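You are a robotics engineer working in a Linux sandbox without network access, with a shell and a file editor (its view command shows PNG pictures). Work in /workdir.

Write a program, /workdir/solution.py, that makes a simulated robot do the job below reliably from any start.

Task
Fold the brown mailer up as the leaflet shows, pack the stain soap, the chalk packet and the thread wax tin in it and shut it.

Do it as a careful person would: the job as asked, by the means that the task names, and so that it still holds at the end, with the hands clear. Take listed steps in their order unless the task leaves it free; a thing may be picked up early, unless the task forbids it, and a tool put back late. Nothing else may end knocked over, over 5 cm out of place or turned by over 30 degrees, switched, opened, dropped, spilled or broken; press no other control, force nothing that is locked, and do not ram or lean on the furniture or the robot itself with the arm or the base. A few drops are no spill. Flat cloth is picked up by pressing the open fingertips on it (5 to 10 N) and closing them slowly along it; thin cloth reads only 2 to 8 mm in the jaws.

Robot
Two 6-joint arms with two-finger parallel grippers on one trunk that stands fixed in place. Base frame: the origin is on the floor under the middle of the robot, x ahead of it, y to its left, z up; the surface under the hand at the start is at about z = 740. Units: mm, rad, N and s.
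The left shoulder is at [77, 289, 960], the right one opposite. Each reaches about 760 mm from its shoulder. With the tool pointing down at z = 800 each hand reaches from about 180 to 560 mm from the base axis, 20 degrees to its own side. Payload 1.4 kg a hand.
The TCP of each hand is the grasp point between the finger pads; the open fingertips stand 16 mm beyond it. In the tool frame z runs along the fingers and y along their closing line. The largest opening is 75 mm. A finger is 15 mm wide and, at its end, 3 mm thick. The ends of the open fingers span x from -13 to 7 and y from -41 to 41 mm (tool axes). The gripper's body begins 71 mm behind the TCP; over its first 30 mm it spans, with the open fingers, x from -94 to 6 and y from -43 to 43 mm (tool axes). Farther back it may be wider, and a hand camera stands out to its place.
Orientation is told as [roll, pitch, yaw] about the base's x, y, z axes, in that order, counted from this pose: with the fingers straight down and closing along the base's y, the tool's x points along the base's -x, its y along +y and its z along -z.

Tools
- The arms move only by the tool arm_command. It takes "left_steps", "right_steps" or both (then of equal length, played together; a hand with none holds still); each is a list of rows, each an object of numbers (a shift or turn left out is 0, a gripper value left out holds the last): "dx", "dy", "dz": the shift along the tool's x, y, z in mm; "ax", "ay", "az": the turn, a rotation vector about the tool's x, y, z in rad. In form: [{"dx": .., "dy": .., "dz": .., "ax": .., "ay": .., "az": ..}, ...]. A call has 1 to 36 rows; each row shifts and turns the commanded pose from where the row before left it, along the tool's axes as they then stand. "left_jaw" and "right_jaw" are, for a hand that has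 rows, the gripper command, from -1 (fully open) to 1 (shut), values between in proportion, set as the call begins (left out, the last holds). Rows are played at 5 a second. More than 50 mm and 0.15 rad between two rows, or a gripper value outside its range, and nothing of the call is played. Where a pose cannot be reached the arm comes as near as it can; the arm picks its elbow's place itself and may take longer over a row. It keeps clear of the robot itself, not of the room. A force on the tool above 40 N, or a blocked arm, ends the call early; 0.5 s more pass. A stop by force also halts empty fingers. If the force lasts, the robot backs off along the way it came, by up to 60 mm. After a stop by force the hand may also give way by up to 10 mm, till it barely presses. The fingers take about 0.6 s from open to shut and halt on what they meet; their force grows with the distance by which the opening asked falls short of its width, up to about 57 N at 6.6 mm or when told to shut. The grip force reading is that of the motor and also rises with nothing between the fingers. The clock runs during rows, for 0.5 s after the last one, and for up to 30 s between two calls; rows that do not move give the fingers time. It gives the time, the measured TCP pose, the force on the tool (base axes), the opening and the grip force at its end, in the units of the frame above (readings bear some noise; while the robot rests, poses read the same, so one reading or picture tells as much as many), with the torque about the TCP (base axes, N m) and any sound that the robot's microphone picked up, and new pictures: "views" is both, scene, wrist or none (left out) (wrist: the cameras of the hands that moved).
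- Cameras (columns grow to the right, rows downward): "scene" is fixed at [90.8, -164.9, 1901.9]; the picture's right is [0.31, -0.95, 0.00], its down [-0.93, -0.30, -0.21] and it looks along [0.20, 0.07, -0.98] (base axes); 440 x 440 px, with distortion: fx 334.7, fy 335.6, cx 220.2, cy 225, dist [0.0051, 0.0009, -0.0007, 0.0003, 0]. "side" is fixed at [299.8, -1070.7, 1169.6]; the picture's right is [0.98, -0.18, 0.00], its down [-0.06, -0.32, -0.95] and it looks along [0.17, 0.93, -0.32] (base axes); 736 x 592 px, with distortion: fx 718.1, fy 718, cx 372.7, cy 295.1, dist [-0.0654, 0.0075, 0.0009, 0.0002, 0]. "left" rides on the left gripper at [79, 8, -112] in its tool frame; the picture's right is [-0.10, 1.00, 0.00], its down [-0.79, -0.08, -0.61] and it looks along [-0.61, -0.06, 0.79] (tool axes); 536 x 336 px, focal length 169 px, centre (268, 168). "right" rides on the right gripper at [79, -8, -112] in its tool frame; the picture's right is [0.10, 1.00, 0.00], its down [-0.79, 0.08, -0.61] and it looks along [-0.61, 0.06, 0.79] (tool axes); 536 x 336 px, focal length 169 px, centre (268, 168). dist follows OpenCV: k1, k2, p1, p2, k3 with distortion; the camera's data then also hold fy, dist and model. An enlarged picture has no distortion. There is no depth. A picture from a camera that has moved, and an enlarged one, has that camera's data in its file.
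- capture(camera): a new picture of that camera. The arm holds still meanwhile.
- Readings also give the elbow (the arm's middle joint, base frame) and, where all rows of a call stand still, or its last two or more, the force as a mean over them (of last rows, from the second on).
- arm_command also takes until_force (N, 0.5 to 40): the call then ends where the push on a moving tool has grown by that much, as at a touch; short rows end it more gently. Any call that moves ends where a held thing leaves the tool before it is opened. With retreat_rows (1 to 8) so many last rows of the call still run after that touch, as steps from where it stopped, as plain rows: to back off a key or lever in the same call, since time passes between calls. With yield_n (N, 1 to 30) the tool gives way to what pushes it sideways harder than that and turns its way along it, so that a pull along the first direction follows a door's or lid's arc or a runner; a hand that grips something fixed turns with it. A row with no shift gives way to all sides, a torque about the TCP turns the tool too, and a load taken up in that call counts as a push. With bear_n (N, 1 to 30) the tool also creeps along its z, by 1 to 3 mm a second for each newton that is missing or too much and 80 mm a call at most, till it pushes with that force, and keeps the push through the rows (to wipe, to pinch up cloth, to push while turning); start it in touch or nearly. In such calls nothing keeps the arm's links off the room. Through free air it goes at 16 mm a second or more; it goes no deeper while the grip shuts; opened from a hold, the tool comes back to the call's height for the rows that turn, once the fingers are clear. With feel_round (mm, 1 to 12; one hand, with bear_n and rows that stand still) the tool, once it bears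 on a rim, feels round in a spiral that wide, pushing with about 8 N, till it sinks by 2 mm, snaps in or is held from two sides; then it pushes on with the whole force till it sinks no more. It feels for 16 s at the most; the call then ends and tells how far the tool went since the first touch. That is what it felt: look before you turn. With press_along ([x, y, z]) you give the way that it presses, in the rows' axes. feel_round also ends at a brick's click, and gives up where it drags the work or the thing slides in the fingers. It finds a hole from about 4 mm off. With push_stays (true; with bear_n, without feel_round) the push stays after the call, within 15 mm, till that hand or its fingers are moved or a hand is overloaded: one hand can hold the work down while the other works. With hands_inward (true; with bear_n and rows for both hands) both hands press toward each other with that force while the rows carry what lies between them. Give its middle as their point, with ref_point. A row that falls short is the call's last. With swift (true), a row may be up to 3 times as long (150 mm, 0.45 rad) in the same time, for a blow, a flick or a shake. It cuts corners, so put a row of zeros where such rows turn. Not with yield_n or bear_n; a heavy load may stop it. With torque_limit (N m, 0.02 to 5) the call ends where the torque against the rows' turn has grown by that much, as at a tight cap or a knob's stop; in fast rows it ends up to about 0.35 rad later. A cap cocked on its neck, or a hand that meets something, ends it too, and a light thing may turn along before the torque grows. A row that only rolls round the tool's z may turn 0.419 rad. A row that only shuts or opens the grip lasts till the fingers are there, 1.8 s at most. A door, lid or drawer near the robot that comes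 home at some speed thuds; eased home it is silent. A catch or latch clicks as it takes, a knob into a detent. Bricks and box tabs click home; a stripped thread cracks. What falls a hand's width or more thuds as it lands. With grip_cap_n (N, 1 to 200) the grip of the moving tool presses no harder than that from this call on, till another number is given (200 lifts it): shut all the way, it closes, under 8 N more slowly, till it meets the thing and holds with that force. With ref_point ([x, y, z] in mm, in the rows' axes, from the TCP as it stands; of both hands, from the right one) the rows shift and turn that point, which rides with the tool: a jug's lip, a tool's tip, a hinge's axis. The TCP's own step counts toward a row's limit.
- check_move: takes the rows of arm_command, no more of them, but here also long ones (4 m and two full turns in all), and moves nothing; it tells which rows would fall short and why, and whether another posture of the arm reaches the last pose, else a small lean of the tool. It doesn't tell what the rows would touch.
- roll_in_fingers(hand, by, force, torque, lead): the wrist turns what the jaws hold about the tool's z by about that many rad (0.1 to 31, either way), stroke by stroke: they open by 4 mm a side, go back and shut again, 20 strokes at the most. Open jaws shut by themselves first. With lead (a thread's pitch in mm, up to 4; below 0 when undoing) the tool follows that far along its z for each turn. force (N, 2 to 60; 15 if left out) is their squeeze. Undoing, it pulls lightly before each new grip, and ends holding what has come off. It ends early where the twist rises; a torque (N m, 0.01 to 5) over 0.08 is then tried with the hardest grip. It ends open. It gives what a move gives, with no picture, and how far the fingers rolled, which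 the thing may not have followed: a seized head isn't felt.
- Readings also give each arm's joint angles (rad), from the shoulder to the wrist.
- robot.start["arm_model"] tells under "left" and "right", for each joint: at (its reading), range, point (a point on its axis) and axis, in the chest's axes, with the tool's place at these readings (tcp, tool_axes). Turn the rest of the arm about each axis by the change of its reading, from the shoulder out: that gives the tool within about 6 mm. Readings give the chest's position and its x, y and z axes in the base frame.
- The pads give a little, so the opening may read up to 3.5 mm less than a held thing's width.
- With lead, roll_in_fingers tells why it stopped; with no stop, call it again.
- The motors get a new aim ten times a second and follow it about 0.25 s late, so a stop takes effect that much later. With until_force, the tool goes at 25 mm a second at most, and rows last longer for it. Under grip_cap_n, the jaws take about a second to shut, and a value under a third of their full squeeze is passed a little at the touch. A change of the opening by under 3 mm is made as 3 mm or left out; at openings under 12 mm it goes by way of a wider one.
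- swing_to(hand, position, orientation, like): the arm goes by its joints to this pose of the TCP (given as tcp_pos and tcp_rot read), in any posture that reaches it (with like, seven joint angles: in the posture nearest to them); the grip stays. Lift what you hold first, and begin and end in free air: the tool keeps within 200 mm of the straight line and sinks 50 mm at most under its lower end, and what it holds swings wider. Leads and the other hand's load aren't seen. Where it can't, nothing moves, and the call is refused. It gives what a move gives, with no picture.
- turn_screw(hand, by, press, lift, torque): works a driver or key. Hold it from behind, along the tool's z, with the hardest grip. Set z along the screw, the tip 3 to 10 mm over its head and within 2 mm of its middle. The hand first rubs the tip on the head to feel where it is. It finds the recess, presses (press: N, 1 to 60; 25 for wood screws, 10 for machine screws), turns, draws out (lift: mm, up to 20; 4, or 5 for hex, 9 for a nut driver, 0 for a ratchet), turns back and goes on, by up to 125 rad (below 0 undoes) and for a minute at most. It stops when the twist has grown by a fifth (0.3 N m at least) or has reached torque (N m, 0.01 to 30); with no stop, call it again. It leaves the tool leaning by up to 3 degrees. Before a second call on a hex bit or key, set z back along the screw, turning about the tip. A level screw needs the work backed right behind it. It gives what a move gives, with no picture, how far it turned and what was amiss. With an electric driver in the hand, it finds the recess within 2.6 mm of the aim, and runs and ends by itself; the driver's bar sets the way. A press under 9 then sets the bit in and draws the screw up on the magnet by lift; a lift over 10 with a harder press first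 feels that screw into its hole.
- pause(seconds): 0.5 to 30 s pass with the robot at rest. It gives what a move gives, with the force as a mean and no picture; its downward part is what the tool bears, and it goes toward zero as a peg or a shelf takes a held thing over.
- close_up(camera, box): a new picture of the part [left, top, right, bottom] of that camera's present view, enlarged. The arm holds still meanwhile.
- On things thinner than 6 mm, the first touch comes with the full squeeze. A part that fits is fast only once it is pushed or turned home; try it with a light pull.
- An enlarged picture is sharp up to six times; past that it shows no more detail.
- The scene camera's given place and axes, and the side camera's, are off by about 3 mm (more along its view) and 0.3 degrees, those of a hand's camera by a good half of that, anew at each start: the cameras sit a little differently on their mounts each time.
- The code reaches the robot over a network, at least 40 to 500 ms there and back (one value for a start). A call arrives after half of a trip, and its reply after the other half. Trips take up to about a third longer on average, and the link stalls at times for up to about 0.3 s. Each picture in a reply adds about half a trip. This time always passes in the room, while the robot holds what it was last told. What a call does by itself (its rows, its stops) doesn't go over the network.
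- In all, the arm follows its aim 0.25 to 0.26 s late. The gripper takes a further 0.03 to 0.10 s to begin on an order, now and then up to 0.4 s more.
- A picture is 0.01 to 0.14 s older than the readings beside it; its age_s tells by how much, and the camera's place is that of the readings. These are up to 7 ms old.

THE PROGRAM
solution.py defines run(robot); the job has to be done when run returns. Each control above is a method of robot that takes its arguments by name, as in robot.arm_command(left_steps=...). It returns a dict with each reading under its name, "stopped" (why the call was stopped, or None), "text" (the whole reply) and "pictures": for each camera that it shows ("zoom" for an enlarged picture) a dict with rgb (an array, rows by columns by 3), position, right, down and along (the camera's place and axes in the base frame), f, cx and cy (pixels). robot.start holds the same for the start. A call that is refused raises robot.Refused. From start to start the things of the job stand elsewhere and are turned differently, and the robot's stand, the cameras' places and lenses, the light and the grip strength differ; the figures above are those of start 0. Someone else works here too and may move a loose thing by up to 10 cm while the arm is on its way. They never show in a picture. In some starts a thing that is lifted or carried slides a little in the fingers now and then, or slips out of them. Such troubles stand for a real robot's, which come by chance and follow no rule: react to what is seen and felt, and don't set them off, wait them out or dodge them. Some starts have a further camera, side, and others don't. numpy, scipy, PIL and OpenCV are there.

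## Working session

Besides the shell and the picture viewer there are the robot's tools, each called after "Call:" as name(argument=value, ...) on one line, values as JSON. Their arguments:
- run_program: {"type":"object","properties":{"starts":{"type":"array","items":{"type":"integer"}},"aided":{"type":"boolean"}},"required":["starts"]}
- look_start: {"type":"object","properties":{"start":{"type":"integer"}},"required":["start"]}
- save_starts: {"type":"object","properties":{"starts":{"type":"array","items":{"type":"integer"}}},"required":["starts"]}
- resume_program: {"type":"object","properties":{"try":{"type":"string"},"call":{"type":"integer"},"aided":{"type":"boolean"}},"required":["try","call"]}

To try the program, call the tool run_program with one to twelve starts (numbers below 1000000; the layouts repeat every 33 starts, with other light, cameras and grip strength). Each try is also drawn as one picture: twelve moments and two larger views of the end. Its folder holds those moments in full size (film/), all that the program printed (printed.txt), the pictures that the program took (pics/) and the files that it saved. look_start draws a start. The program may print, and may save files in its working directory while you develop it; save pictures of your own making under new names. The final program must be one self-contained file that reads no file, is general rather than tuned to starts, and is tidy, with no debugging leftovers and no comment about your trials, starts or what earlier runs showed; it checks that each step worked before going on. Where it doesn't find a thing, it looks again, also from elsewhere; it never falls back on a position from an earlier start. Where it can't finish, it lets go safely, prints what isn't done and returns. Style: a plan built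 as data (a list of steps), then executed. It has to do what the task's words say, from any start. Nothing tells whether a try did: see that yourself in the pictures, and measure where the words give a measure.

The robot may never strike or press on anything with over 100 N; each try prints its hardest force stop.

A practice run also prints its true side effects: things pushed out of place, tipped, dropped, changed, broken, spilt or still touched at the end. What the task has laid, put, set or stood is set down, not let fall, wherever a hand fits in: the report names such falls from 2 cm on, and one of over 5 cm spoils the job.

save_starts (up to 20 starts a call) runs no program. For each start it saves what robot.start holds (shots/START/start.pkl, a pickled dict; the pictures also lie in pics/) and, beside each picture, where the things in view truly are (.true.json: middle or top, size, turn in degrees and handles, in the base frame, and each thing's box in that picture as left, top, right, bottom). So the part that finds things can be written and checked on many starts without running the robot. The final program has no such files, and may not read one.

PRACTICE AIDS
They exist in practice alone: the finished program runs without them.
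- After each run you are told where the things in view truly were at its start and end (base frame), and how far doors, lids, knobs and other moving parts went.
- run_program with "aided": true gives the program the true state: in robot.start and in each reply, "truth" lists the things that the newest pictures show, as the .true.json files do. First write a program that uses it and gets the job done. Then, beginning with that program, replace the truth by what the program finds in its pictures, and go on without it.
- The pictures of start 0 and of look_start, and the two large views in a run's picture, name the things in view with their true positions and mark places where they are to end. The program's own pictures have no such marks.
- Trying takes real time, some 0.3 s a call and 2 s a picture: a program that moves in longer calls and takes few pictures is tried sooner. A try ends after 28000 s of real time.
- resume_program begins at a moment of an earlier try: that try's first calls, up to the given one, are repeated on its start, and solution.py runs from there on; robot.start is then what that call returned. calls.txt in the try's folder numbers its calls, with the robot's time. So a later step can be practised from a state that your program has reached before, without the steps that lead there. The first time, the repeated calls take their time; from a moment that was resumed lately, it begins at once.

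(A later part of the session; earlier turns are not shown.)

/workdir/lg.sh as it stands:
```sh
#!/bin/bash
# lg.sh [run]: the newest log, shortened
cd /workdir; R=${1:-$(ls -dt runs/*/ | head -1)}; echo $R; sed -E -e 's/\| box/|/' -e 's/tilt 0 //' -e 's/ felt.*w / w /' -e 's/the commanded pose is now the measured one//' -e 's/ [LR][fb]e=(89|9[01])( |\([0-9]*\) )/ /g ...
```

View /workdir/v/a.png

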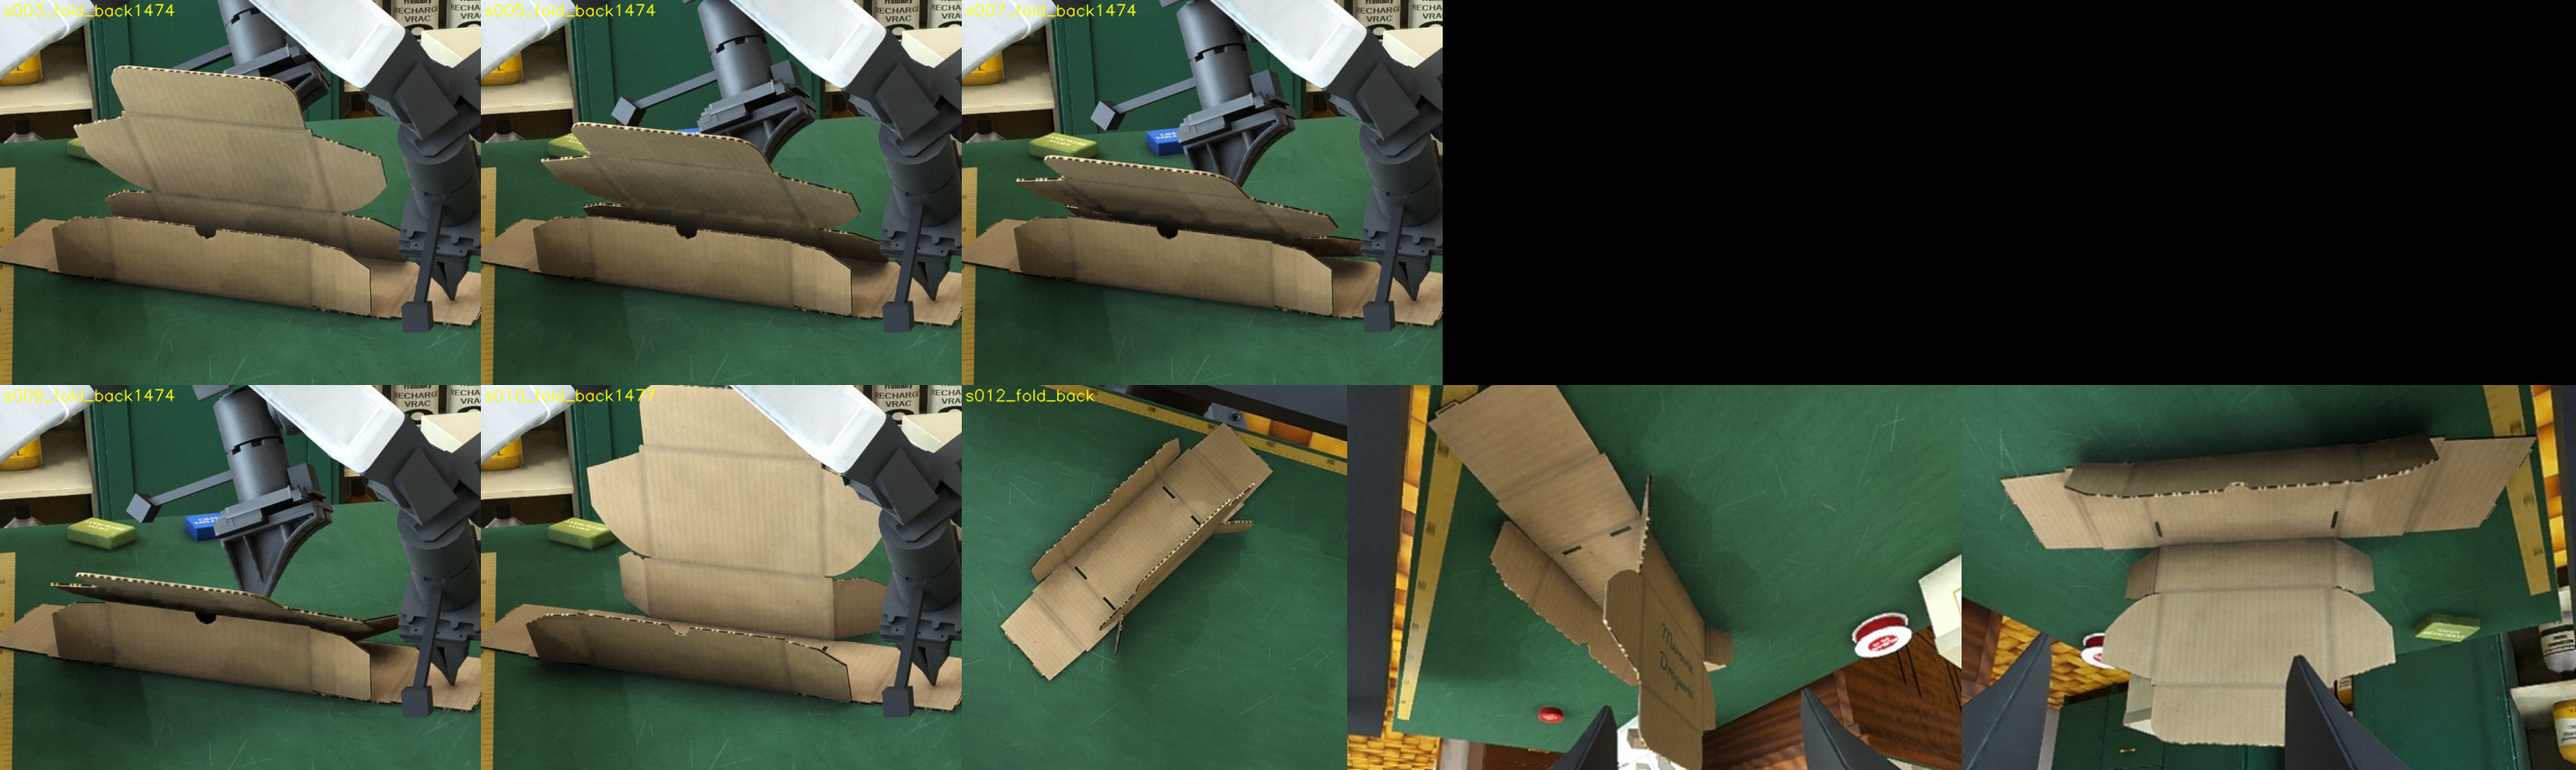

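```bash
cd /workdir; sed -n '/^def fold_back/,/^def place_mailer/p' old/src_103/70_fold.py; grep -h "\] fold_back:" runs/10[04]_*/log.txt | sed -e 's/ soap.*//' | cut -c1-150; sed -n '/^def open_lid/,/^def curl/p' old/src_103/70_fold.py; grep -n "truly, parts" -r runs/108_start10/*.txt | head -2
```

```text
def fold_back(work):
    """Bend the raised back wall far over, pushing on the lid just above it."""
    body, hand, first, lid = work.body, "left", work.shape["back"], work.shape["lid"]

    def face(back, across=0, inward=0, off=2, height=36):
        r = pointing(*along(back + lid, [(60, 46, -56), (150, 24, -22)]), -X)
        return work.against("lid", (20, 130 + height, -off), {"back": back, "lid": lid + 2 * across}, r, across=across, inward=inward)

    work.hold("right", (218, 0), pointing(0, 40, -Y), 15)
    body.travel({hand: [work.tip((-160, 320, 190), pointing(40, -20, -X)), work.tip((-10, 250, 110), pointing(50, -48, -X))]},
                jaws={hand: 0})
    body.move({hand: [face(first - 10, off=25, height=45), face(first - 5, off=8)]}, 30)
    body.move({hand: [face(a, np.interp(a - first, (0, 40), (0.5, 2.7)), 1) for a in spaced(first, 152, 10)]}, 10)
    body.robot.pause(seconds=15)
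    body.move({hand: [face(a) for a in range(145, 69, -10)]
               + [face(70, off=30, height=40), work.tip((-30, 230, 140), pointing(45, -38, -X))]}, 20)
    work.shape.update(back=83, lid=lid + 3)
    body.travel({hand: [work.tip((-200, 260, 200), pointing(25, -5, -X))]})
    work.withdraw("right")


def place_mailer(work):
[377] fold_back: front=74 back=88 Lfe=-1 Rfe=-1 Lbe=-10 lid=7 | box 406 28 -32 tilt 0 err 2.1 0.4 0.3
[166] fold_back: floor=0 front=79 back=86(90) Lfe=-1 Rfe=-1 Lbe=-8 lid=7(2) | box 420 -28 -26 tilt 0 err 2.1 -2.1 -0.8
[140] fold_back: floor=0 front=82 back=85(93) Lfe=-1 Lbe=-8 lid=3(-7) | box 425 -15 -31 tilt 0 err -1.8 -1.5 -0.3
[177] fold_back: front=82 back=86 Lfe=-1 Rfe=-1 Lbe=-8 lid=6 | box 419 -24 -29 tilt 0 err -1.5 7.7 -0.2
[210] fold_back: front=81 back=86 Lfe=-1 Rfe=-1 Lbe=-8 lid=7 | box 407 36 -32 tilt 0 err 2.2 -0.1 -0.2
[185] fold_back: floor=0 front=85 back=85 Lfe=-5 Rfe=-5 Lbe=-7 lid=3(-0) | box 411 -9 -31 tilt 0 err 1.8 -4.0 0.5
[178] fold_back: front=83 back=86 Lfe=-6 Rfe=-6 Lbe=-7 lid=7 | box 413 1 -28 tilt 0 err -4.5 -0.1 0.2
[171] fold_back: floor=0 front=84 back=85 Lfe=-8 Rfe=-8 Lbe=-7 lid=6 | box 416 -16 -30 tilt 0 err -3.8 -2.4 0.0
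[151] fold_back: floor=0 front=83 back=86 Lfe=-1 Rfe=-1 Lbe=-9 lid=4 | box 420 -17 -30 tilt 0 err -1.9 -0.8 0.2
[263] fold_back: floor=0 front=86 back=50 Lfe=-8 Lbe=0 | box 447 75 -10 tilt 0 err -1.6 -9.1 0.4
[268] fold_back: floor=0 front=86 back=50 Lfe=-8 Lbe=0 | box 447 75 -10 tilt 0 err -1.6 -9.2 0.4
[273] fold_back: floor=0 front=86 back=50 Lfe=-8 Lbe=0 lid=-0 | box 447 75 -10 tilt 0 err -1.6 -9.2 0.5
[278] fold_back: floor=0 front=86 back=50 Lfe=-8(-2) Lbe=0 lid=-0 | box 447 75 -10 tilt 0 err -1.6 -9.2 0.4
[283] fold_back: floor=0 front=86 back=50 Lfe=-8 Lbe=0 lid=-0 | box 447 75 -10 tilt 0 err -1.6 -9.2 0.4
def open_lid(work):
    """Bend the lid back out of the way."""
    body, first = work.body, work.shape["lid"]

    def face(lid, force=0, off=3):
        r = pointing(-20, np.interp(lid, (-50, 25), (48, 56)), -Y)
        return work.against("lid", (40, 240, CARD + off), {"lid": lid}, r, across=-force)

    gate, way_out = work.tip((170, -30, 170), pointing(-20, 48, -Y)), stand_back_wall(work, "left")
    work.shape["back"] = 90
    body.travel({"right": [gate, face(first, off=45)]}, jaws={"right": 0})
    body.follow("right", [face(first, off=15)] + [face(a, 1.3) for a in spaced(first - 8, -35, 10)], 15)
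    body.move({"right": [face(a, off=8) for a in range(-35, 16, 10)] + [face(20, off=30), gate]}, 20)
    body.move(way_out)
    work.shape.update(back=82, lid=-6)


def curl_flap(work, hand):
```

```bash
cd /workdir; for s in 1 6 10 12 3; do echo == $s; NOITEM=1 N=400 ./lg.sh runs/104_start$s | grep -E "^\[" | sed -n '/fold_front/,$p' | cut -c1-170 | head -22; done
```

```text
== 1
[197] fold_front: front=84 back=51 Lfe=-1 Rfe=-1 Lbe=0 | 406 36 -32 err 2.5 -1.0 -0.2
[210] fold_back: front=81 back=86 Lfe=-1 Rfe=-1 Lbe=-8 lid=7 | 407 36 -32 err 2.2 -0.1 -0.2
[224] fold_ears_r: front=80 Lfe=-1 Rfe=-1 | 378 0 -90 err 1.2 -0.0 0.3
[274] fold_ears_r: front=78 back=68 Lfe=-1 Rfe=78 Rbe=76 | 377 -1 -90 err 1.8 -0.6 -0.1
[324] fold_ears_l: front=76 back=70 Lfe=60 Rfe=78 Lbe=83 Rbe=76 | 374 1 -89 err 2.0 0.2 0.0
[324] TROUBLE in fold_ears_l : <run_path>.Failed: the left front ear stands at 58 degrees @ []
[326] trouble: front=76 back=70 Lfe=60 Rfe=78 Lbe=83 Rbe=76 | 374 1 -89 err 2.0 0.2 0.0
[329] fold_ears_l: front=76 back=70 Lfe=60 Rfe=78 Lbe=83 Rbe=76 | 374 1 -89 err 2.2 0.0 0.1
[352] fold_ears_l: front=74 back=70 Lfe=82 Rfe=78 Lbe=83 Rbe=76 | 374 2 -89 err 2.2 -0.2 0.1
[415] roll_side_r: front=88 back=92 Lfe=82 Lbe=83 | 373 -6 -86 err 2.2 0.3 0.4
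[451] TROUBLE in roll_side_l : <run_path>.Failed: the left side wall does not fold shut @ ['roll_side:1628', 'squeeze:1604']
[453] trouble: front=86 back=90 Rbe=90 Ltop=30 Linner=3(65) | 387 -61 -96 err -11.8 55.3 10.4
[462] roll_side_l: front=88 Ltop=24(8) Linner=3(32) lid=5 | 392 -78 -82 err -0.3 1.8 0.2
[476] roll_side_l: front=88 Lfe=85 Louter=49(45) Ltop=24(8) Linner=3(32) | 371 -9 -92 err 1.6 1.4 -0.0
[512] roll_side_l: front=90 Rtop=85 | 370 -5 -94 err 1.0 1.6 -0.2
[541] pack_soap: front=90 Rtop=85 | 371 -4 -94 err 0.7 1.0 -0.6
[571] pack_packet: front=90 Rtop=85 | 371 -4 -94 err 0.8 0.9 -0.6
[584] TROUBLE in pack_tin : <run_path>.Failed: the right hand has come to the end of its reach @ ['pack:1371', 'carry:1275', 'move:831', 'drive:801', 'play:1979', 'play:7
[586] trouble: front=90 back=90 Rtop=85 | 371 -4 -94 err 0.8 0.9 -0.6
[591] pack_tin: front=90 Rtop=85 | 371 -4 -94 err 0.8 1.0 -0.6
[622] pack_tin: front=90 back=92 Rtop=85 | 372 -5 -94 err 1.0 1.7 -0.5
[659] fold_wing_r: front=90 Rtop=85 Rwing=91 | 370 -4 -95 err 1.9 1.4 0.8
== 6
[138] fold_front: floor=0 front=84 back=50 Lfe=-1 Rfe=-1 Lbe=1 | 420 -17 -30 err -2.7 -0.6 -0.0
[151] fold_back: floor=0 front=83 back=86 Lfe=-1 Rfe=-1 Lbe=-9 lid=4 | 420 -17 -30 err -1.9 -0.8 0.2
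[165] fold_ears_r: floor=0 front=86 Lfe=-1 Rfe=-1 | 399 3 -89 err -2.4 -0.7 -0.6
[215] fold_ears_r: floor=0 front=78 back=66 Lfe=-1 Rfe=79 Rbe=76 | 398 1 -90 err -2.0 -0.6 -0.1
[265] fold_ears_l: front=80 back=68(72) Lfe=79 Rfe=79 Lbe=80 Rbe=76 | 397 3 -89 err -2.4 -0.4 -0.5
[327] roll_side_r: front=88 back=92 Lfe=79 Lbe=80 | 398 -1 -88 err -3.6 -1.2 -0.2
[379] roll_side_l: front=90 | 398 5 -91 err -2.6 -2.1 0.3
[408] pack_soap: front=90 | 398 5 -91 err -2.6 -2.2 0.3
[437] pack_packet: front=90 | 398 5 -91 err -2.5 -2.2 0.3
[467] pack_tin: front=90 | 398 5 -91 err -2.6 -2.0 0.3
[504] fold_wing_r: front=90 Rwing=91(101) | 398 5 -91 err -2.9 -5.5 0.6
[541] fold_wing_l: front=90 Lwing=94(87) Rwing=91(101) | 398 5 -90 err -1.8 -6.2 0.1
[588] shut_lid_r: front=90 back=92 Lwing=94(87) Rwing=91(101) | 399 4 -90 err -3.6 -2.9 0.3
== 10
[172] fold_front: floor=0 front=85 back=50 Lfe=-5 Rfe=-5 Lbe=1 | 411 -9 -31 err 1.2 -4.3 0.3
[185] fold_back: floor=0 front=85 back=85 Lfe=-5 Rfe=-5 Lbe=-7 lid=3(-0) | 411 -9 -31 err 1.8 -4.0 0.5
[199] fold_ears_r: floor=0 front=82 Lfe=-5 Rfe=-5 | 387 4 -90 err 1.8 -4.3 0.5
[249] fold_ears_r: floor=0 front=76 back=66 Lfe=-5 Rfe=59 Rbe=79 | 384 1 -91 err 1.2 -3.5 0.3
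[249] TROUBLE in fold_ears_r : <run_path>.Failed: the right front ear stands at 60 degrees @ []
[251] trouble: floor=0 front=76 back=66 Lfe=-5 Rfe=59 Rbe=79 | 384 1 -91 err 1.2 -3.5 0.3
[254] fold_ears_r: floor=0 front=76 back=66 Lfe=-5 Rfe=59 Rbe=79 | 384 1 -91 err 1.2 -3.5 0.3
[277] fold_ears_r: floor=0 front=76 back=66 Lfe=-5 Rfe=81 Rbe=79 | 384 0 -91 err 1.3 -3.5 0.3
[327] fold_ears_l: floor=0 front=78 back=68 Lfe=80 Rfe=81 Lbe=78 Rbe=79 | 384 2 -90 err 0.8 -3.5 -0.3
[384] roll_side_r: floor=0 front=88 back=88 Lfe=80 Lbe=78 Rtop=83 Rinner=97 | 384 -1 -87 err 0.9 -3.5 0.2
[436] roll_side_l: floor=0 front=90 Rtop=82 Rinner=97 | 383 4 -89 err 1.0 -3.4 -0.0
[465] pack_soap: floor=0 front=90 Rtop=82 Rinner=97 | 383 4 -89 err 1.0 -3.9 -0.1
[494] pack_packet: floor=0 front=90 Rtop=82 Rinner=97 | 383 4 -89 err 1.1 -3.8 -0.1
[524] pack_tin: floor=0 front=90 Rtop=82 Rinner=97 | 383 4 -89 err 1.0 -3.8 -0.1
[561] fold_wing_r: floor=0 front=90 Rtop=82 Rinner=98 Rwing=91 | 382 4 -89 err 1.9 -4.8 0.4
[598] fold_wing_l: floor=0 front=88 Rtop=82 Rinner=98 Lwing=91 Rwing=91 | 384 4 -89 err 1.8 -4.7 0.6
[645] shut_lid_r: floor=0 front=90 back=92 Rtop=81 Rinner=98 Lwing=91 Rwing=91 | 384 4 -88 err 2.1 -4.0 -0.1
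== 12
[165] fold_front: front=85 back=51 Lfe=-6 Rfe=-6 Lbe=0 | 412 1 -28 err -5.0 -0.0 -0.3
[178] fold_back: front=83 back=86 Lfe=-6 Rfe=-6 Lbe=-7 lid=7 | 413 1 -28 err -4.5 -0.1 0.2
[192] fold_ears_r: front=82 Lfe=-6 Rfe=-6 | 392 1 -89 err -4.5 -0.1 -0.3
[242] fold_ears_r: front=80 back=66 Lfe=-6 Rfe=27 Rbe=86 | 385 -3 -92 err -4.3 0.4 0.4
[242] TROUBLE in fold_ears_r : <run_path>.Failed: the right front ear stands at 28 degrees @ []
[244] trouble: front=80 back=66 Lfe=-6 Rfe=27 Rbe=86 | 385 -3 -92 err -4.3 0.4 0.4
[247] fold_ears_r: front=80 back=66 Lfe=-6 Rfe=27 Rbe=86(90) | 385 -3 -92 err -4.2 0.4 0.4
[273] fold_ears_r: front=78 back=66 Lfe=-6 Rfe=79 Rbe=86 | 385 -4 -92 err -4.2 0.4 0.4
[323] fold_ears_l: front=76 back=68 Lfe=70 Rfe=78 Lbe=81 Rbe=86(90) | 384 -1 -91 err -3.8 0.4 0.1
[323] TROUBLE in fold_ears_l : <run_path>.Failed: the left front ear stands at 71 degrees @ []
[325] trouble: front=76 back=68 Lfe=70 Rfe=78 Lbe=81 Rbe=86(90) | 384 -1 -91 err -3.8 0.4 0.1
[328] fold_ears_l: front=76 back=68 Lfe=70 Rfe=78 Lbe=81 Rbe=86 | 384 -1 -91 err -3.8 0.6 0.1
[396] roll_side_r: front=88 back=92 Lfe=70 Lbe=81 Rtop=85(118) | 388 -2 -89 err -4.5 0.3 -0.1
[396] TROUBLE in roll_side_r : <run_path>.Failed: the right top stands at 118 degrees and the right inner stands at 64 degrees @ []
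[398] trouble: front=88 back=92 Lfe=70 Lbe=81 Rtop=85(118) | 388 -2 -89 err -4.5 0.3 -0.1
[401] roll_side_r: front=88 back=92 Lfe=70 Lbe=81 Rtop=85(120) | 388 -2 -89 err -3.8 0.1 0.0
[516] TROUBLE in roll_side_r : <run_path>.Failed: the right side wall's tabs have not clicked home @ ['roll_side:1651']
[518] trouble: front=88 back=92(87) Lfe=64(68) Lbe=81 | 391 2 -88 tilt 1 err -6.8 -3.9 -1.0
[528] roll_side_r: front=88 back=92 Lfe=64 Lbe=81 | 391 2 -88 err -4.1 0.3 0.1
[644] TROUBLE in roll_side_r : <run_path>.Failed: the right side wall's tabs have not clicked home @ ['roll_side:1651']
[646] trouble: front=87 back=91(87) Lfe=79(63) Lbe=80 | 398 9 -86 tilt 1 err -11.1 -6.7 -1.9
[656] roll_side_r: front=88 back=92 Lfe=79 Lbe=80 | 397 8 -86 err -4.9 0.8 -0.3
== 3
[158] fold_front: floor=0 front=86 back=50 Lfe=-8 Rfe=-8 Lbe=1 | 415 -16 -31 err -3.5 -2.8 0.8
[171] fold_back: floor=0 front=84 back=85 Lfe=-8 Rfe=-8 Lbe=-7 lid=6 | 416 -16 -30 err -3.8 -2.4 0.0
[185] fold_ears_r: floor=0 front=82 Lfe=-8 Rfe=-8 | 392 4 -90 err -3.1 -2.8 0.7
[235] fold_ears_r: floor=0 front=78 back=68 Lfe=-8 Rfe=78 Rbe=80 | 390 2 -91 err -4.1 -3.5 0.7
[285] fold_ears_l: floor=0 front=78 back=70 Lfe=78 Rfe=78 Lbe=82 Rbe=80 | 388 5 -90 err -4.3 -3.5 0.6
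[327] TROUBLE in roll_side_r : <run_path>.Failed: an arm was stopped in row 5 (right hand): the force on the tool passed its limit at 40 N (the readings are from after th
[329] trouble: floor=0 front=84 back=82(87) Lfe=78 Rfe=78 Lbe=82 Rbe=80 Router=11(50) Rtop=109(30) Rinner=-1(65) | 410 15 -87 err -26.3 -13.5 -2.4
[340] roll_side_r: floor=0 front=74 back=82 Lfe=78 Lbe=81 Rtop=57(28) Rinner=1(25) lid=5(10) | 406 95 -88 err -4.0 -3.4 0.6
[354] roll_side_r: front=72 back=82(78) Lfe=78 Rfe=77(82) Rbe=80 Router=22(28) Rtop=57(28) Rinner=1(25) | 398 8 -89 err -3.2 -2.1 0.2
[380] TROUBLE in roll_side_r : <run_path>.Failed: the right side wall does not fold shut @ ['roll_side:1628', 'squeeze:1604']
[382] trouble: front=86 back=86 Lfe=78 Lbe=77(80) Rtop=98(30) Rinner=54(65) | 407 22 -84 err -12.2 -16.1 -4.8
[390] roll_side_r: front=86 back=84 Lfe=78 Rfe=83 Lbe=77 Router=49(56) Rtop=62(-2) Rinner=29(88) | 407 22 -86 err -3.0 -3.5 0.1
[404] roll_side_r: front=84 back=84(77) Lfe=78(68) Rfe=80(114) Rbe=81(96) Router=48(56) Rtop=62(-2) Rinner=29(88) | 396 6 -89 err -2.7 -8.5 0.1
[446] roll_side_r: front=88 back=88 Lfe=77(68) | 410 -12 -89 err -3.5 -3.1 0.6
[482] TROUBLE in roll_side_l : <run_path>.Failed: the left side wall does not fold shut @ ['roll_side:1628', 'squeeze:1604']
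[484] trouble: front=88 back=90 Lfe=68 Lbe=92(43) Louter=12(50) Ltop=20(30) | 412 -13 -90 err -5.5 -2.1 1.6
[494] roll_side_l: front=88 back=90 Lfe=61(68) Ltop=20(12) Linner=-0 | 411 -13 -90 err -2.5 -2.7 0.6
[508] roll_side_l: front=88 Lfe=61(68) Louter=10(15) Ltop=20(12) Linner=-0 | 393 3 -90 err -3.3 -2.5 -0.1
[529] TROUBLE in roll_side_l : <run_path>.Failed: the left side wall does not fold shut @ ['roll_side:1628', 'squeeze:1604']
[531] trouble: front=87 back=92 Lfe=63(68) Lbe=92(43) Louter=11(50) Ltop=18(30) | 394 1 -92 err -4.3 -0.5 1.9
[541] roll_side_l: front=88 Lfe=63(68) Louter=11(14) Ltop=18(5) Linner=-1(8) | 394 1 -92 err -2.9 -2.5 0.9
[562] TROUBLE in roll_side_l : <run_path>.Failed: the left side wall does not fold shut @ ['roll_side:1628', 'squeeze:1604']
```

```bash
cd /workdir; cat tools/dry.py; cat /tmp/d6.py; cat tools/ck.py tools/sub.py; cat src/60_items.py
```

```text
"""dry(work, action, *args): run an action on a make-believe robot that goes where it is aimed; tells the least joint slack and clipped pushes"""
import sys; sys.path.insert(0,'/workdir/tools')
from ck import *
import copy
class Fake:
    class Refused(Exception): pass
    def pause(s,**k): pass
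def dry(work,action,*args,verbose=False,width=None):
    body=work.body; body.robot=Fake(); body.clicks=0; notes={}
    def drive(plans,jaws=None,**k):
        f=sys._getframe(1)
        while f.f_code.co_name in ('drive','move','follow','travel','grip'): f=f.f_back
        for h,plan in plans.items():
            a=body.arms[h]
            for q,a.goal,a.push in plan:
                sl=np.degrees(np.minimum(q-a.low,a.high-q)); key=(f.f_code.co_name,f.f_lineno,h[0])
                load=(np.abs(a.torques(q,a.push))/a.STIFFNESS+a.drag(q)).max()
                old=notes.get(key,(999,0,0,0))
                notes[key]=(min(old[0],sl.min()),old[1] if old[0]<sl.min() else sl.argmin(),max(old[2],load),max(old[3],np.linalg.norm(a.push[:3])))
                a.aim=a.q=a.sent=q
        play({},jaws)
    def play(commands,jaws=None,*a,**k):
        for h,o in (jaws or {}).items(): body.arms[h].width=max(o,width or 3)
        body.clicks+=1
    body.drive=drive; body.play=play; work.look=lambda *a:None; work.catch_=work.catch
    work.catch=lambda *a,**k: work.catch_(*a,**k) or True
    err=None
    try: action(work,*args)
    except Failed as e:
        import traceback; err=f'{e} @{[f.lineno for f in traceback.extract_tb(e.__traceback__)][1:3]}'
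    del work.catch
    if verbose:
        for k,v in notes.items(): print('  ',k,'slack %.0f (j%d) load %.3f push %.1f'%v)
    k=min(notes,key=lambda k:notes[k][0]) if notes else None
    return err or '%.0f(j%d %s:%d)'%(*notes[k][:2],k[2],k[1])
import sys; sys.path.insert(0,'/workdir/tools')
from dry import *
for s in (10,12,6,1):
    w=ck(f'runs/104_start{s}/ck_fold_back.pkl'); print(dry(w,fold_back,verbose=s==10))
import sys; sys.path.insert(0,'/workdir/tools')
import off; from off import *
_d=open('/workdir/exp/dev.py').read(); exec(_d[_d.index('def dec('):_d.index('def checkpoint')])
def ck(path):
    n,nxt,e=pickle.load(open(path,'rb')); w=dec(e); w.arms=w.body.arms; w.__dict__.setdefault('latched',set()); w.__dict__.setdefault('curled',set()); w.__dict__.setdefault('laden',set()); return w
def offset(w,h,way):
    a=w.arms[h]; q=a.solve(way.pose,a.zero,way.wrench); c=q+a.torques(q,way.wrench)/a.STIFFNESS+a.drag(q)*np.sign(a.torques(q,way.wrench))+a.BIAS
    t=a.nominal(q).twist_to(a.nominal(c)); tc=(a.nominal(c)*TIP.inverse()).p-(a.nominal(q)*TIP.inverse()).p
    return round(np.linalg.norm(tc),1),round(np.degrees(np.linalg.norm(t[3:])),1),np.degrees(c-q)
def sub(path,a,b,n=1):
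    path='/workdir/'+path; s=open(path).read(); assert s.count(a)>=1,(path,a); open(path,'w').write(s.replace(a,b) if n==0 else s.replace(a,b,n))
def between(path,a,b,new):
    path='/workdir/'+path; s=open(path).read(); i=s.index(a); j=s.index(b,i) if b else len(s); open(path,'w').write(s[:i]+new+s[j:])


# ---- handling the things

GRASP_HEIGHT = 7


def spot_item(work, item):
    """Where a thing lies; if that is not known, look for it with all cameras, and with the hands moved about."""
    for sight, camera in product((WATCH, ASIDE, (330, 330, 980, 0, 15, 0), (300, 130, 1000, -30, 15, -30)), CAMERAS):
        if not work.places.get(item):
            work.park(sight)
            work.places[item] = find_item(work.body.view(camera), item, work.table.low, work.table.high, tolerance=16)
    if not work.places[item]:
        raise Failed(f"the {item.name} is not to be seen")
    return work.places[item]


def glance(work, hand, item, near):
    """Look for a thing near a pose through a hand's camera."""
    work.places[item] = find_item(work.body.view(hand), item, near.p[:2] - 160, near.p[:2] + 160, tolerance=16)
    return work.places[item]


def neighbours(work, item):
    return [(i, pose) for i, pose in work.places.items() if pose and i != item]


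def hand_for(pose):
    return "left" if pose.p[1] > 0 else "right"


def hover(grasp):
    return Waypoint(grasp.shifted(45 * Z - 55 * grasp.r[:, 2]))


def plan_grasp(work, item, pose, packing):
    """The grasp across a thing's width: at its packing lean, or at any lean and a little askew. None if there is none."""
    if packing and pose.p[0] < 270:
        return None
    hand = hand_for(pose)
    arm, outward = work.arms[hand], azimuth(from_shoulder(hand, pose.p))
    if item.length == item.width:
        choices = [(abs(off) / 3, outward + off, 0) for off in (0, 30, -30, 60, -60)]
    else:
        quarters = (0, 90, 180, 270) if item.length < 60 else (0, 180)
        choices = [(abs(wrap(pose.yaw + quarter - outward)) / 10 + abs(skew), pose.yaw + quarter + skew, skew)
                   for quarter, skew in product(quarters, (0,) if packing else (0, 10, -10, 18, -18))]
    leans = [item.lean] if packing else [item.lean, -15, 0, 10, 20, 30, 41]
    for _, yaw, _, lean in sorted((cost + abs(lean - item.lean) / 8, yaw, skew, lean)
                                  for (cost, yaw, skew), lean in product(choices, leans)):
        grasp = Pose(pose.p + GRASP_HEIGHT * Z, facing(yaw, lean, yaw))
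        fingers = grasp([(x, y, 0) for x in (-12, 6) for y in (-44, 44)])
        if all(gap_to(i, p, fingers).min() > 3 for i, p in neighbours(work, item)) \
                and min(arm.slack(grasp), arm.slack(hover(grasp).pose)) > 8:
            return grasp
    return None


def pick(work, item, packing):
    """Take a thing after a last look through the hand's camera.

    Returns the hand and its pose in the thing's frame, or None if the thing does not lie as it was thought to.
    """
    hand, planned = hand_for(work.places[item]), plan_grasp(work, item, work.places[item], packing)
    work.park(hands=[other(hand)])
    work.body.travel({hand: [hover(planned)]}, jaws={hand: 75}, rest=1)
    pose = glance(work, hand, item, planned)
    grasp = pose and plan_grasp(work, item, pose, packing)
    if not grasp or np.linalg.norm(planned.twist_to(grasp) / np.repeat((25, 0.6), 3)) > 1:
        return None
    work.places[item] = None
    work.body.follow(hand, [Waypoint(grasp.shifted(up * Z - back * grasp.r[:, 2]))
                            for up, back in ((35, 20), (28, 5), (18, 0), (8, 0), (0, 0))])
    work.body.grip(hand, 0, rest=6, grip_cap_n=25)
    work.laden.add(hand)
    check_held(work, hand, item)
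    return hand, Pose(GRASP_HEIGHT * Z, turn(Z, 90 - azimuth(grasp.r[:, 1])) @ grasp.r)


def check_held(work, hand, item):
    if not item.width - 6 < work.arms[hand].width < item.width + 20:
        work.laden.discard(hand)
        raise Failed(f"the {item.name} is not between the fingers")


def carry(work, hand, item, waypoints, step=25):
    for waypoint in waypoints:
        work.body.move({hand: [waypoint]}, step)
        check_held(work, hand, item)


def drag(work, item, swept):
    """With the fingertips on its top, draw a thing that is too far off or too near for a grasp to where it can be taken."""
    pose = work.places[item]
    hand = hand_for(pose)
    out = from_shoulder(hand, pose.p)
    pull, r = X, facing(0, -14, 0)
    if np.linalg.norm(out) > 400:
        pull = -vec(*unit(out), 0)
        r = turn(np.cross(Z, pull), np.clip((np.linalg.norm(out) - 408) / 5, 20, 58)) @ facing(azimuth(out) - 90 * side(hand))
    start, way = pose.p + item.height * Z + 8 * pull, pose.p + np.outer(range(0, 121, 20), pull)
    for neighbour in [i for i, p in neighbours(work, item) if gap_to(i, p, way).min() < 55]:
        set_aside(work, neighbour, np.r_[swept, way + 25 * np.cross(pull, Z), way - 25 * np.cross(pull, Z)])
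    work.body.travel({hand: [Waypoint(Pose(start + 30 * Z - 60 * r[:, 2], r))]}, jaws={hand: 0})
    work.body.follow(hand, [Waypoint(Pose(start + h * Z - b * r[:, 2], r)) for h, b in ((20, 20), (12, 5), (6, 0))])
    work.body.move({hand: [Waypoint(Pose(start, r), -5 * Z), Waypoint(Pose(start + 120 * pull, r), 3 * pull - 5 * Z)]}, 8)
    work.withdraw(hand, 60)
    work.places[item] = None


def swept_points(work):
    """Points of the table that the mailer will pass over or stand on."""
    first, second = raising_place(work.table), working_place(work.table)
    poses = plan_slide(work.table, work.box, first)[::2] + slide_path(first, second, second.yaw - first.yaw)[::2]
    fingers = [first([(40, -160, 0), (-10, 350, 0)]), second([(-300, -10, 0), (300, -10, 0)])]
    return np.concatenate(fingers + [pose(np.r_[BLANK_RIM[0][::5], PRESS_SPOTS[::4]]) for pose in poses + [first, second]])


def waiting_place(work, item, hand, grip, swept):
    """A free place for a thing, where the hand that holds it can put it down and later take it for packing."""
    spots = np.array([(x, -side(hand) * y, TABLE) for x, y in product(range(290, 620, 15), range(290, 560, 15))])
    gaps = [np.linalg.norm(spots[:, None] - swept, axis=-1).min(1) - 75, work.table.room(spots) - 130,
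            work.table.inset(spots) - 50, spots[:, 0] - work.table.low[0] - 85]
    gaps += [np.linalg.norm(spots - pose.p, axis=1) - 105 for _, pose in neighbours(work, item)]
    merit = np.minimum(np.min(gaps, 0), 15) - np.abs(np.linalg.norm(from_shoulder(hand, spots), axis=1) - 350) / 30 \
        - np.linalg.norm(spots - work.arms[hand].goal.p, axis=1) / 60
    for spot, askew in product(spots[np.argsort(-merit)[:60]], (0, 35, 60)):
        pose = on_table(*spot[:2], azimuth(from_shoulder(hand, spot)) + askew * side(hand))
        if work.arms[hand].slack((pose * grip).shifted((-15, 0, 28))) > 10 and plan_grasp(work, item, pose.shifted(-15 * X), True):
            return pose
    raise Failed(f"there is no free place for the {item.name}")


def set_aside(work, item, swept):
    """See to it that a thing lies clear of the swept points, where it can be taken for packing."""
    gap = 35
    for _ in range(7):
        pose = spot_item(work, item)
        if gap_to(item, pose, swept).min() > gap and plan_grasp(work, item, pose, True):
            return
        if plan_grasp(work, item, pose, False) is None:
            drag(work, item, swept)
        elif taken := pick(work, item, False):
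            hand, grip = taken
            place = waiting_place(work, item, hand, grip, swept)
            down, held = Waypoint(place * grip), work.arms[hand].goal
            carry(work, hand, item, [Waypoint(held.shifted(24 * Z - 8 * held.r[:, 2])), down.shifted(28 * Z)])
            carry(work, hand, item, [down.shifted(6 * Z), Waypoint(down.pose, -3 * Z)], 6)
            work.withdraw(hand, 70, 75)
            work.laden.clear()
            glance(work, hand, item, place)
            gap = 10
    raise Failed(f"the {item.name} does not get to a free place")


def clear_table(work):
    places = {item: spot_item(work, item) for item in ITEMS}
    swept = swept_points(work)
    for item in sorted(ITEMS, key=lambda i: np.linalg.norm(from_shoulder(hand_for(places[i]), places[i].p))):
        set_aside(work, item, swept)
    work.look()


def packed(work, item):
    return (np.abs(work.box.inverse()(spot_item(work, item).p)[:2]) < (85, 50)).all()


def pack(work, item):
    """Set a thing on the mailer's floor; next to a side wall it goes down on its inner edge first."""
    if packed(work, item):
        return
    for _ in range(4):
        set_aside(work, item, work.box(cuboid((-100, -60, 0), (100, 60, 0))))
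        if taken := pick(work, item, True):
            break
    else:
        raise Failed(f"the {item.name} is not where a hand can take it")
    hand, grip = taken
    s, held = side(hand), work.arms[hand].goal
    flat = Pose((*item.spot, CARD), turn(Z, 90))
    down = Waypoint(work.box * hinge(flat.p + np.sign(item.roll) * item.width / 2 * X, Y, item.roll) * flat * grip)
    beside = Waypoint(work.box * Pose((215 * s, -45, 95), flat.r) * grip)
    above = Waypoint(work.box * Pose((item.spot[0], min(item.spot[1], -15), 95), flat.r) * grip)
    carry(work, hand, item, [Waypoint(held.shifted(24 * Z)), beside, above, down.shifted(80 * Z)])
    work.body.follow(hand, [down.shifted(h * Z) for h in (65, 50, 36, 26, 14, 5)])
    check_held(work, hand, item)
    work.body.move({hand: [Waypoint(down.pose, -3 * Z)]}, 3, rest=1)
    work.body.move({hand: [down]})
    work.body.grip(hand, work.arms[hand].width + 11, grip_cap_n=200)
    work.laden.clear()
    work.body.move({hand: [down.shifted(25 * Z), down.shifted(90 * Z)]}, 15)
    work.body.grip(hand, 75)
    glance(work, hand, item, down.pose)
    work.body.move({hand: [above, beside]}, 15)
    work.look()
    if not packed(work, item):
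        raise Failed(f"the {item.name} is not in the mailer")
```

```bash
cd /workdir; grep -h -B2 -A3 "end of its reach" runs/104_start1/log.txt runs/104_start10/log.txt | cut -c1-260; cat exp/dev.py
```

```text
    [576] right thread wax tin: 304 -546 90 true 301 -547 748 y117 t0
   note 584 ["right hand out of reach, approached as far as the arm can: row 7 (row 7: the arm would meet the robot's body; short by 13.0 mm and 0.052 rad)"]
[584] TROUBLE in pack_tin : <run_path>.Failed: the right hand has come to the end of its reach @ ['pack:1371', 'carry:1275', 'move:831', 'drive:801', 'play:1979', 'play:787']
     l tip [-244.5 -111.3  304.1] miss [0.4 0.6 4.1] read [-1.3  1.4  2.2] felt w 74.9
     r tip [395.9 -33.6  62.4] miss [ 1.3 -0.1 -0. ] read [-0.8 -2.3  1.7] felt w 50.4
[586] trouble: front=90 back=90 Lfe=90 Rfe=90 Rbe=90 Louter=90 Ltop=91 Router=90 Rtop=85 Rinner=94(100) | box 371 -4 -94 tilt 0 err 0.8 0.9 -0.6 soap(-56 -1 12 y-93 t0) packet(1 -20 11 y89 t0)
--
    [37] left stain soap: 276 185 53 true 274 190 749 y-127 t0
   note 45 ["left hand out of reach, approached as far as the arm can: row 8 (row 8: the arm would meet the robot's body; short by 4.0 mm and 0.035 rad)"]
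[45] TROUBLE in clear_table : <run_path>.Failed: the left hand has come to the end of its reach @ ['clear_table:1347', 'set_aside:1334', 'carry:1275', 'move:831', 'drive:801', 'play:1979', 'play:787']
     l tip [-421.5   -7.8   35.3] miss [ 0.1 -0.5 -0.2] read [-2.3 -3.3  1.5] felt w 45.6
     r tip [ 81.6 -92.  300.3] miss [ 1.4 -0.5  0.3] read [ 1.3 -1.3 -1.1] felt w 75.0
[47] trouble:  | box 356 -152 -81 tilt 0 err 1.6 -4.2 0.2

# ---- development harness
import pickle, base64, zlib, traceback, time as _time
np.set_printoptions(precision=1, suppress=True, linewidth=220)
_SNAP=[0]; TAG=['']
def log(*a):
    open('log.txt','a').write(' '.join(f'{x:.1f}' if isinstance(x,(float,np.floating)) else str(x) for x in a)+'\n')
class Counted:
    def __init__(s,robot,n=0): s._r=robot; s.n=n; s.start=robot.start; s.Refused=robot.Refused; s.last=robot.start; s.pic=robot.start; s.T={}
    def __getattr__(s,name):
        f=getattr(s._r,name)
        def g(**kw):
            r=f(**kw); s.n+=1; s.last=r
            if 'time' in r: s.lastmove=r
            if r.get('pictures'): s.pic=r; s.T.update(things(r))
            extra=[f'{k}: {v}' for k,v in r.items() if not any(w in k for w in ('stops so far','tcp','force','torque','grip_','joint','elbow','chest','time','text','stopped','truth','pictures','taken'))]
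            if r.get('stopped'): extra.append(r['stopped'])
            if extra and name!='check_move': log('   note',s.n,extra)
            return r
        return g
SHORT=lambda n:n.replace("brown mailer ","").replace('left ','L').replace('right ','R').replace(' wall','').replace('wall ','').replace('lid wing','wing').replace('front ear','fe').replace('back ear','be').replace(' flap','')
ORDER='floor front back Lfe Rfe Lbe Rbe Louter Ltop Linner Router Rtop Rinner lid Lwing Rwing tuck'.split()
LONG={SHORT(n):n for n in PANELS}
def angles_of(T):
    A={SHORT(n):t['now'] for n,t in T.items() if 'now' in t}
    m=T.get('brown mailer')
    if m: A['floor']=m['tilt']
    if m and m['tilt']<3:
        P={SHORT(n):t for n,t in T.items()}; frame=on_table(*m['centre'][:2],m['yaw'])
        for wall,k in (('back',1),('front',-1)):
            for e,sx in (('L',-1),('R',1)):
                n=e+wall[0]+'e'
                if wall not in A and n in P:
                    c=frame.inverse()(P[n]['centre']); G=np.arange(0,170,2.)
                    A[wall]=G[np.argmin([np.linalg.norm((panel_poses(Pose(),{wall:g,LONG[n]:A[n]})[LONG[n]]((sx*128.7,k*96.6,1.5))-c)[1:]) for g in G])]
    return A
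def snap(tag,rgb):
    cv2.imwrite(f's{_SNAP[0]:03d}_{tag.replace(" ","_")}.jpg',rgb[:,:,::-1]); _SNAP[0]+=1
def report(work,tag,T):
    A=angles_of(T); m=T.get('brown mailer'); out=''
    if m:
        out='box %.0f %.0f %.0f tilt %d'%(*m['centre'][:2],m['yaw'],m['tilt'])
        if work.box: out+=' err %.1f %.1f %.1f'%(*((work.box*work.panel('floor')).p[:2]-m['centre'][:2]),wrap(work.box.yaw-m['yaw']))
    items=[]
    for it in ITEMS:
        if it.name in T and work.box and np.abs(work.box.inverse()(T[it.name]['centre'])[:2]).max()<130:
            t=T[it.name]; fr=on_table(*m['centre'][:2],m['yaw']) if m else work.box
            items.append('%s(%.0f %.0f %.0f y%.0f t%d)'%(it.name.split()[-1],*fr.inverse()(t['centre']),wrap(t['yaw']-fr.yaw),t['tilt']))
    log(f'[{work.body.robot.n}] {tag}:',' '.join(f'{k}={A[k]:.0f}'+(f'({work.shape[LONG[k]]:.0f})' if abs(A[k]-work.shape[LONG[k]])>3.5 else '') for k in ORDER if k in A and (abs(A[k])>1.5 or work.shape[LONG[k]])),'|',out,*items)
    return A
def things(r): return {t['name']:t for t in r.get('truth',[])}
def side_picture(work,tag,point=None,size=460):
    b=work.body
    if 'side' not in work.sidecam: return {}
    v=View(work.sidecam['side']);m=work.box((0,20,70)) if point is None else point;u=v.project(m);k=size/2*v.focal[0]/v.pose.inverse()(m)[2]
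    H,W=v.rgb.shape[:2];k=min(k,H/1.6-1);u=np.clip(u,[k,k*.8],[W-k,H-k*.8])
    r=b.robot.close_up(camera='side',box=[int(u[0]-k),int(u[1]-k*.8),int(u[0]+k),int(u[1]+k*.8)])
    snap(tag,r['pictures']['zoom']['rgb']); return things(r)
def truth(work,tag='',side=True,scene=True):
    T={}
    if scene or 'side' not in work.sidecam: v=work.body.view('scene',work.box(cuboid((-230,-120,0),(230,200,0)))); T=things(work.body.robot.pic); snap(tag,v.rgb)
    if side: T.update(side_picture(work,tag))
    return report(work,tag,T)
def keep(work,tag,views,T,before=None):
    pickle.dump(dict(tag=tag,views=[dict(png=cv2.imencode('.png',v.rgb)[1],focal=v.focal,centre=v.centre,dist=v.dist,p=v.pose.p,r=v.pose.r) for v in views],before=before,box=work.box and (work.box.p,work.box.yaw),shape=dict(work.shape),truth=T,angles={LONG[k]:v for k,v in angles_of(T).items()}),open(f'look_{work.body.robot.n:04d}.pkl','wb'))
def where(work,*hands,tag=''):
    for h in hands:
        a=work.arms[h];p=a.pose()
        log('   ',tag,h[0],'tip',work.box.inverse()(p.p),'miss',work.box.r.T@(p.p-a.goal.p),'read',-work.box.r.T@a.force,'felt','w',a.width)
_look=Work.look
def strip(views,h=330): return np.hstack([cv2.resize(v.rgb,(v.rgb.shape[1]*h//v.rgb.shape[0],h),interpolation=cv2.INTER_AREA) for v in views])
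def look(self,*loose,**k):
    r=self.body.robot; r.T={}; before=(self.box.p,self.box.yaw,dict(self.shape),loose); self.views=[]
    try: return _look(self,*loose,**k)
    finally:
        if self.views:
            T=r.T; snap(TAG[0],strip(self.views))
            if SIDE and self.shape['front']: T.update(side_picture(self,TAG[0]))
            keep(self,TAG[0],self.views,T,before); A=report(self,TAG[0],T)
            if FEED: self.shape.update({LONG[k]:v for k,v in A.items() if LONG[k] in loose})
Work.look=look
FEED=False
_find=find_item
def find_item(view,item,*a,**k):
    p=_find(view,item,*a,**k); r=WORK[0].body.robot; t=things(r.pic).get(item.name); cam=list(r.pic['pictures'])[0]
    log(f'    [{r.n}] {cam} {item.name}:',None if p is None else '%.0f %.0f %.0f'%(*p.p[:2],p.yaw),'' if not t else 'true %.0f %.0f %.0f y%.0f t%d'%(*t['centre'],t['yaw'],t['tilt']))
    if cam in HANDS: keep(WORK[0],'wrist '+item.name,[view],things(r.pic))
    return p
WORK=[None]
def enc(o):
    if isinstance(o,Item): return ('@item',o.name)
    if isinstance(o,Counted): return None
    if isinstance(o,list) and o and isinstance(o[0],View): return []
    if isinstance(o,TableMap): return ('@obj','TableMap',dict(cell=o.cell,low=o.low))
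    if isinstance(o,(Work,Body,Arm,Pose,View,Table)): return ('@obj',type(o).__name__,enc(o.__dict__))
    if isinstance(o,dict): return {enc(k):enc(v) for k,v in o.items()}
    if isinstance(o,(list,tuple)): return type(o)(enc(v) for v in o)
    if isinstance(o,np.ndarray) and o.ndim==3 and o.size>1e5: return ('@zeros',o.shape,str(o.dtype))
    if isinstance(o,np.ndarray) and o.size>5e4: return ('@half',np.minimum(o,255).astype(np.uint8))
    return o
def dec(o):
    if isinstance(o,tuple) and o and isinstance(o[0],str) and o[0][:1]=='@':
        if o[0]=='@obj': c=globals()[o[1]];x=c.__new__(c);x.__dict__.update(dec(o[2]));return x
        if o[0]=='@zeros': return np.zeros(o[1],o[2])
        if o[0]=='@half': return o[1].astype(float)
        if o[0]=='@item': return next(i for i in ITEMS if i.name==o[1])
    if isinstance(o,dict): return {dec(k):dec(v) for k,v in o.items()}
    if isinstance(o,(list,tuple)): return type(o)(dec(v) for v in o)
    return o
def checkpoint(work,name,nxt):
    pickle.dump((work.body.robot.n,nxt,enc(work)),open(f'ck_{name}.pkl','wb'))
def short_name(entry): return entry[1].__name__+''.join('_'+(a.name.split()[-1] if isinstance(a,Item) else a[0] if isinstance(a,str) else str(len(a))) for a in entry[2])
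def steps(work,first,last=None,retry=True):
    names=[short_name(e) for e in PLAN]
    a=names.index(first) if first else 0; b=names.index(last)+1 if last else len(PLAN)
    for i in range(a,b):
        TAG[0]=names[i]; checkpoint(work,names[i],names[i])
        if retry:
            if not attempt(work,PLAN[i]): log('GAVE UP at',names[i]); return False
        else: PLAN[i][1](work,*PLAN[i][2])
    checkpoint(work,names[b] if b<len(PLAN) else 'end',names[b] if b<len(PLAN) else None)
    log('END calls',work.body.robot.n); return True
_let_go=Work.let_go
def let_go(self):
    log(f'[{self.body.robot.n}] TROUBLE in',TAG[0],':',traceback.format_exc().strip().split('\n')[-1],'@',[f'{f.name}:{f.lineno}' for f in traceback.extract_tb(sys.exc_info()[2])][1:])
    if self.box: where(self,*HANDS); truth(self,'trouble')
    if STOP is True or STOP and TAG[0].startswith(STOP): raise SystemExit
    _let_go(self)
Work.let_go=let_go
import sys
SIDE=False; STOP=False
def run(robot):
    nxt=None
    if STATES:
        t,STATE=min(STATES,key=lambda s:abs(s[0]-robot.start['time'])); assert abs(t-robot.start['time'])<1.5,(t,robot.start['time'])
        n,nxt,e=pickle.loads(zlib.decompress(base64.b64decode(STATE))); work=dec(e); work.body.robot=Counted(robot,n); work.arms=work.body.arms
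        work.body.__dict__.setdefault('clicks',0); work.__dict__.setdefault('curled',set()); work.__dict__.setdefault('laden',set()); work.__dict__.setdefault('latched',{h for h in HANDS if work.shape[h+' outer']>80})
    else:
        work=Work(Counted(robot)); work.sidecam={k:v for k,v in robot.start['pictures'].items() if k=='side'}
    WORK[0]=work
    try: experiment(work,nxt)
    except SystemExit: pass
    except Exception:
        log(traceback.format_exc())
        if work.box: where(work,*HANDS); truth(work,'crash')
TRACE=None
_play=Body.play
def play(self,commands,*a,**k):
    _play(self,commands,*a,**k)
    w=WORK[0]; f=sys._getframe(1)
    while f.f_code.co_name in ('play','drive','move','follow','travel','grip'): f=f.f_back
    if TRACE and w.box and sys._getframe(1).f_code.co_name!='play':
        mode=TRACE(f.f_code.co_name,f.f_lineno,self.robot.n)
        if mode: where(w,*commands,tag=f'{self.robot.n} {f.f_code.co_name}:{f.f_lineno}')
        if mode and mode>1: truth(w,f'{f.f_code.co_name}{f.f_lineno}',side=mode>2,scene=mode!=3)
        if mode==5:
            for h in commands: snap('wrist',self.view(h).rgb)
Body.play=play
def line(text,nth=0):
    return [i+1 for i,l in enumerate(SOURCE.split('\n')) if text in l][nth]
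```

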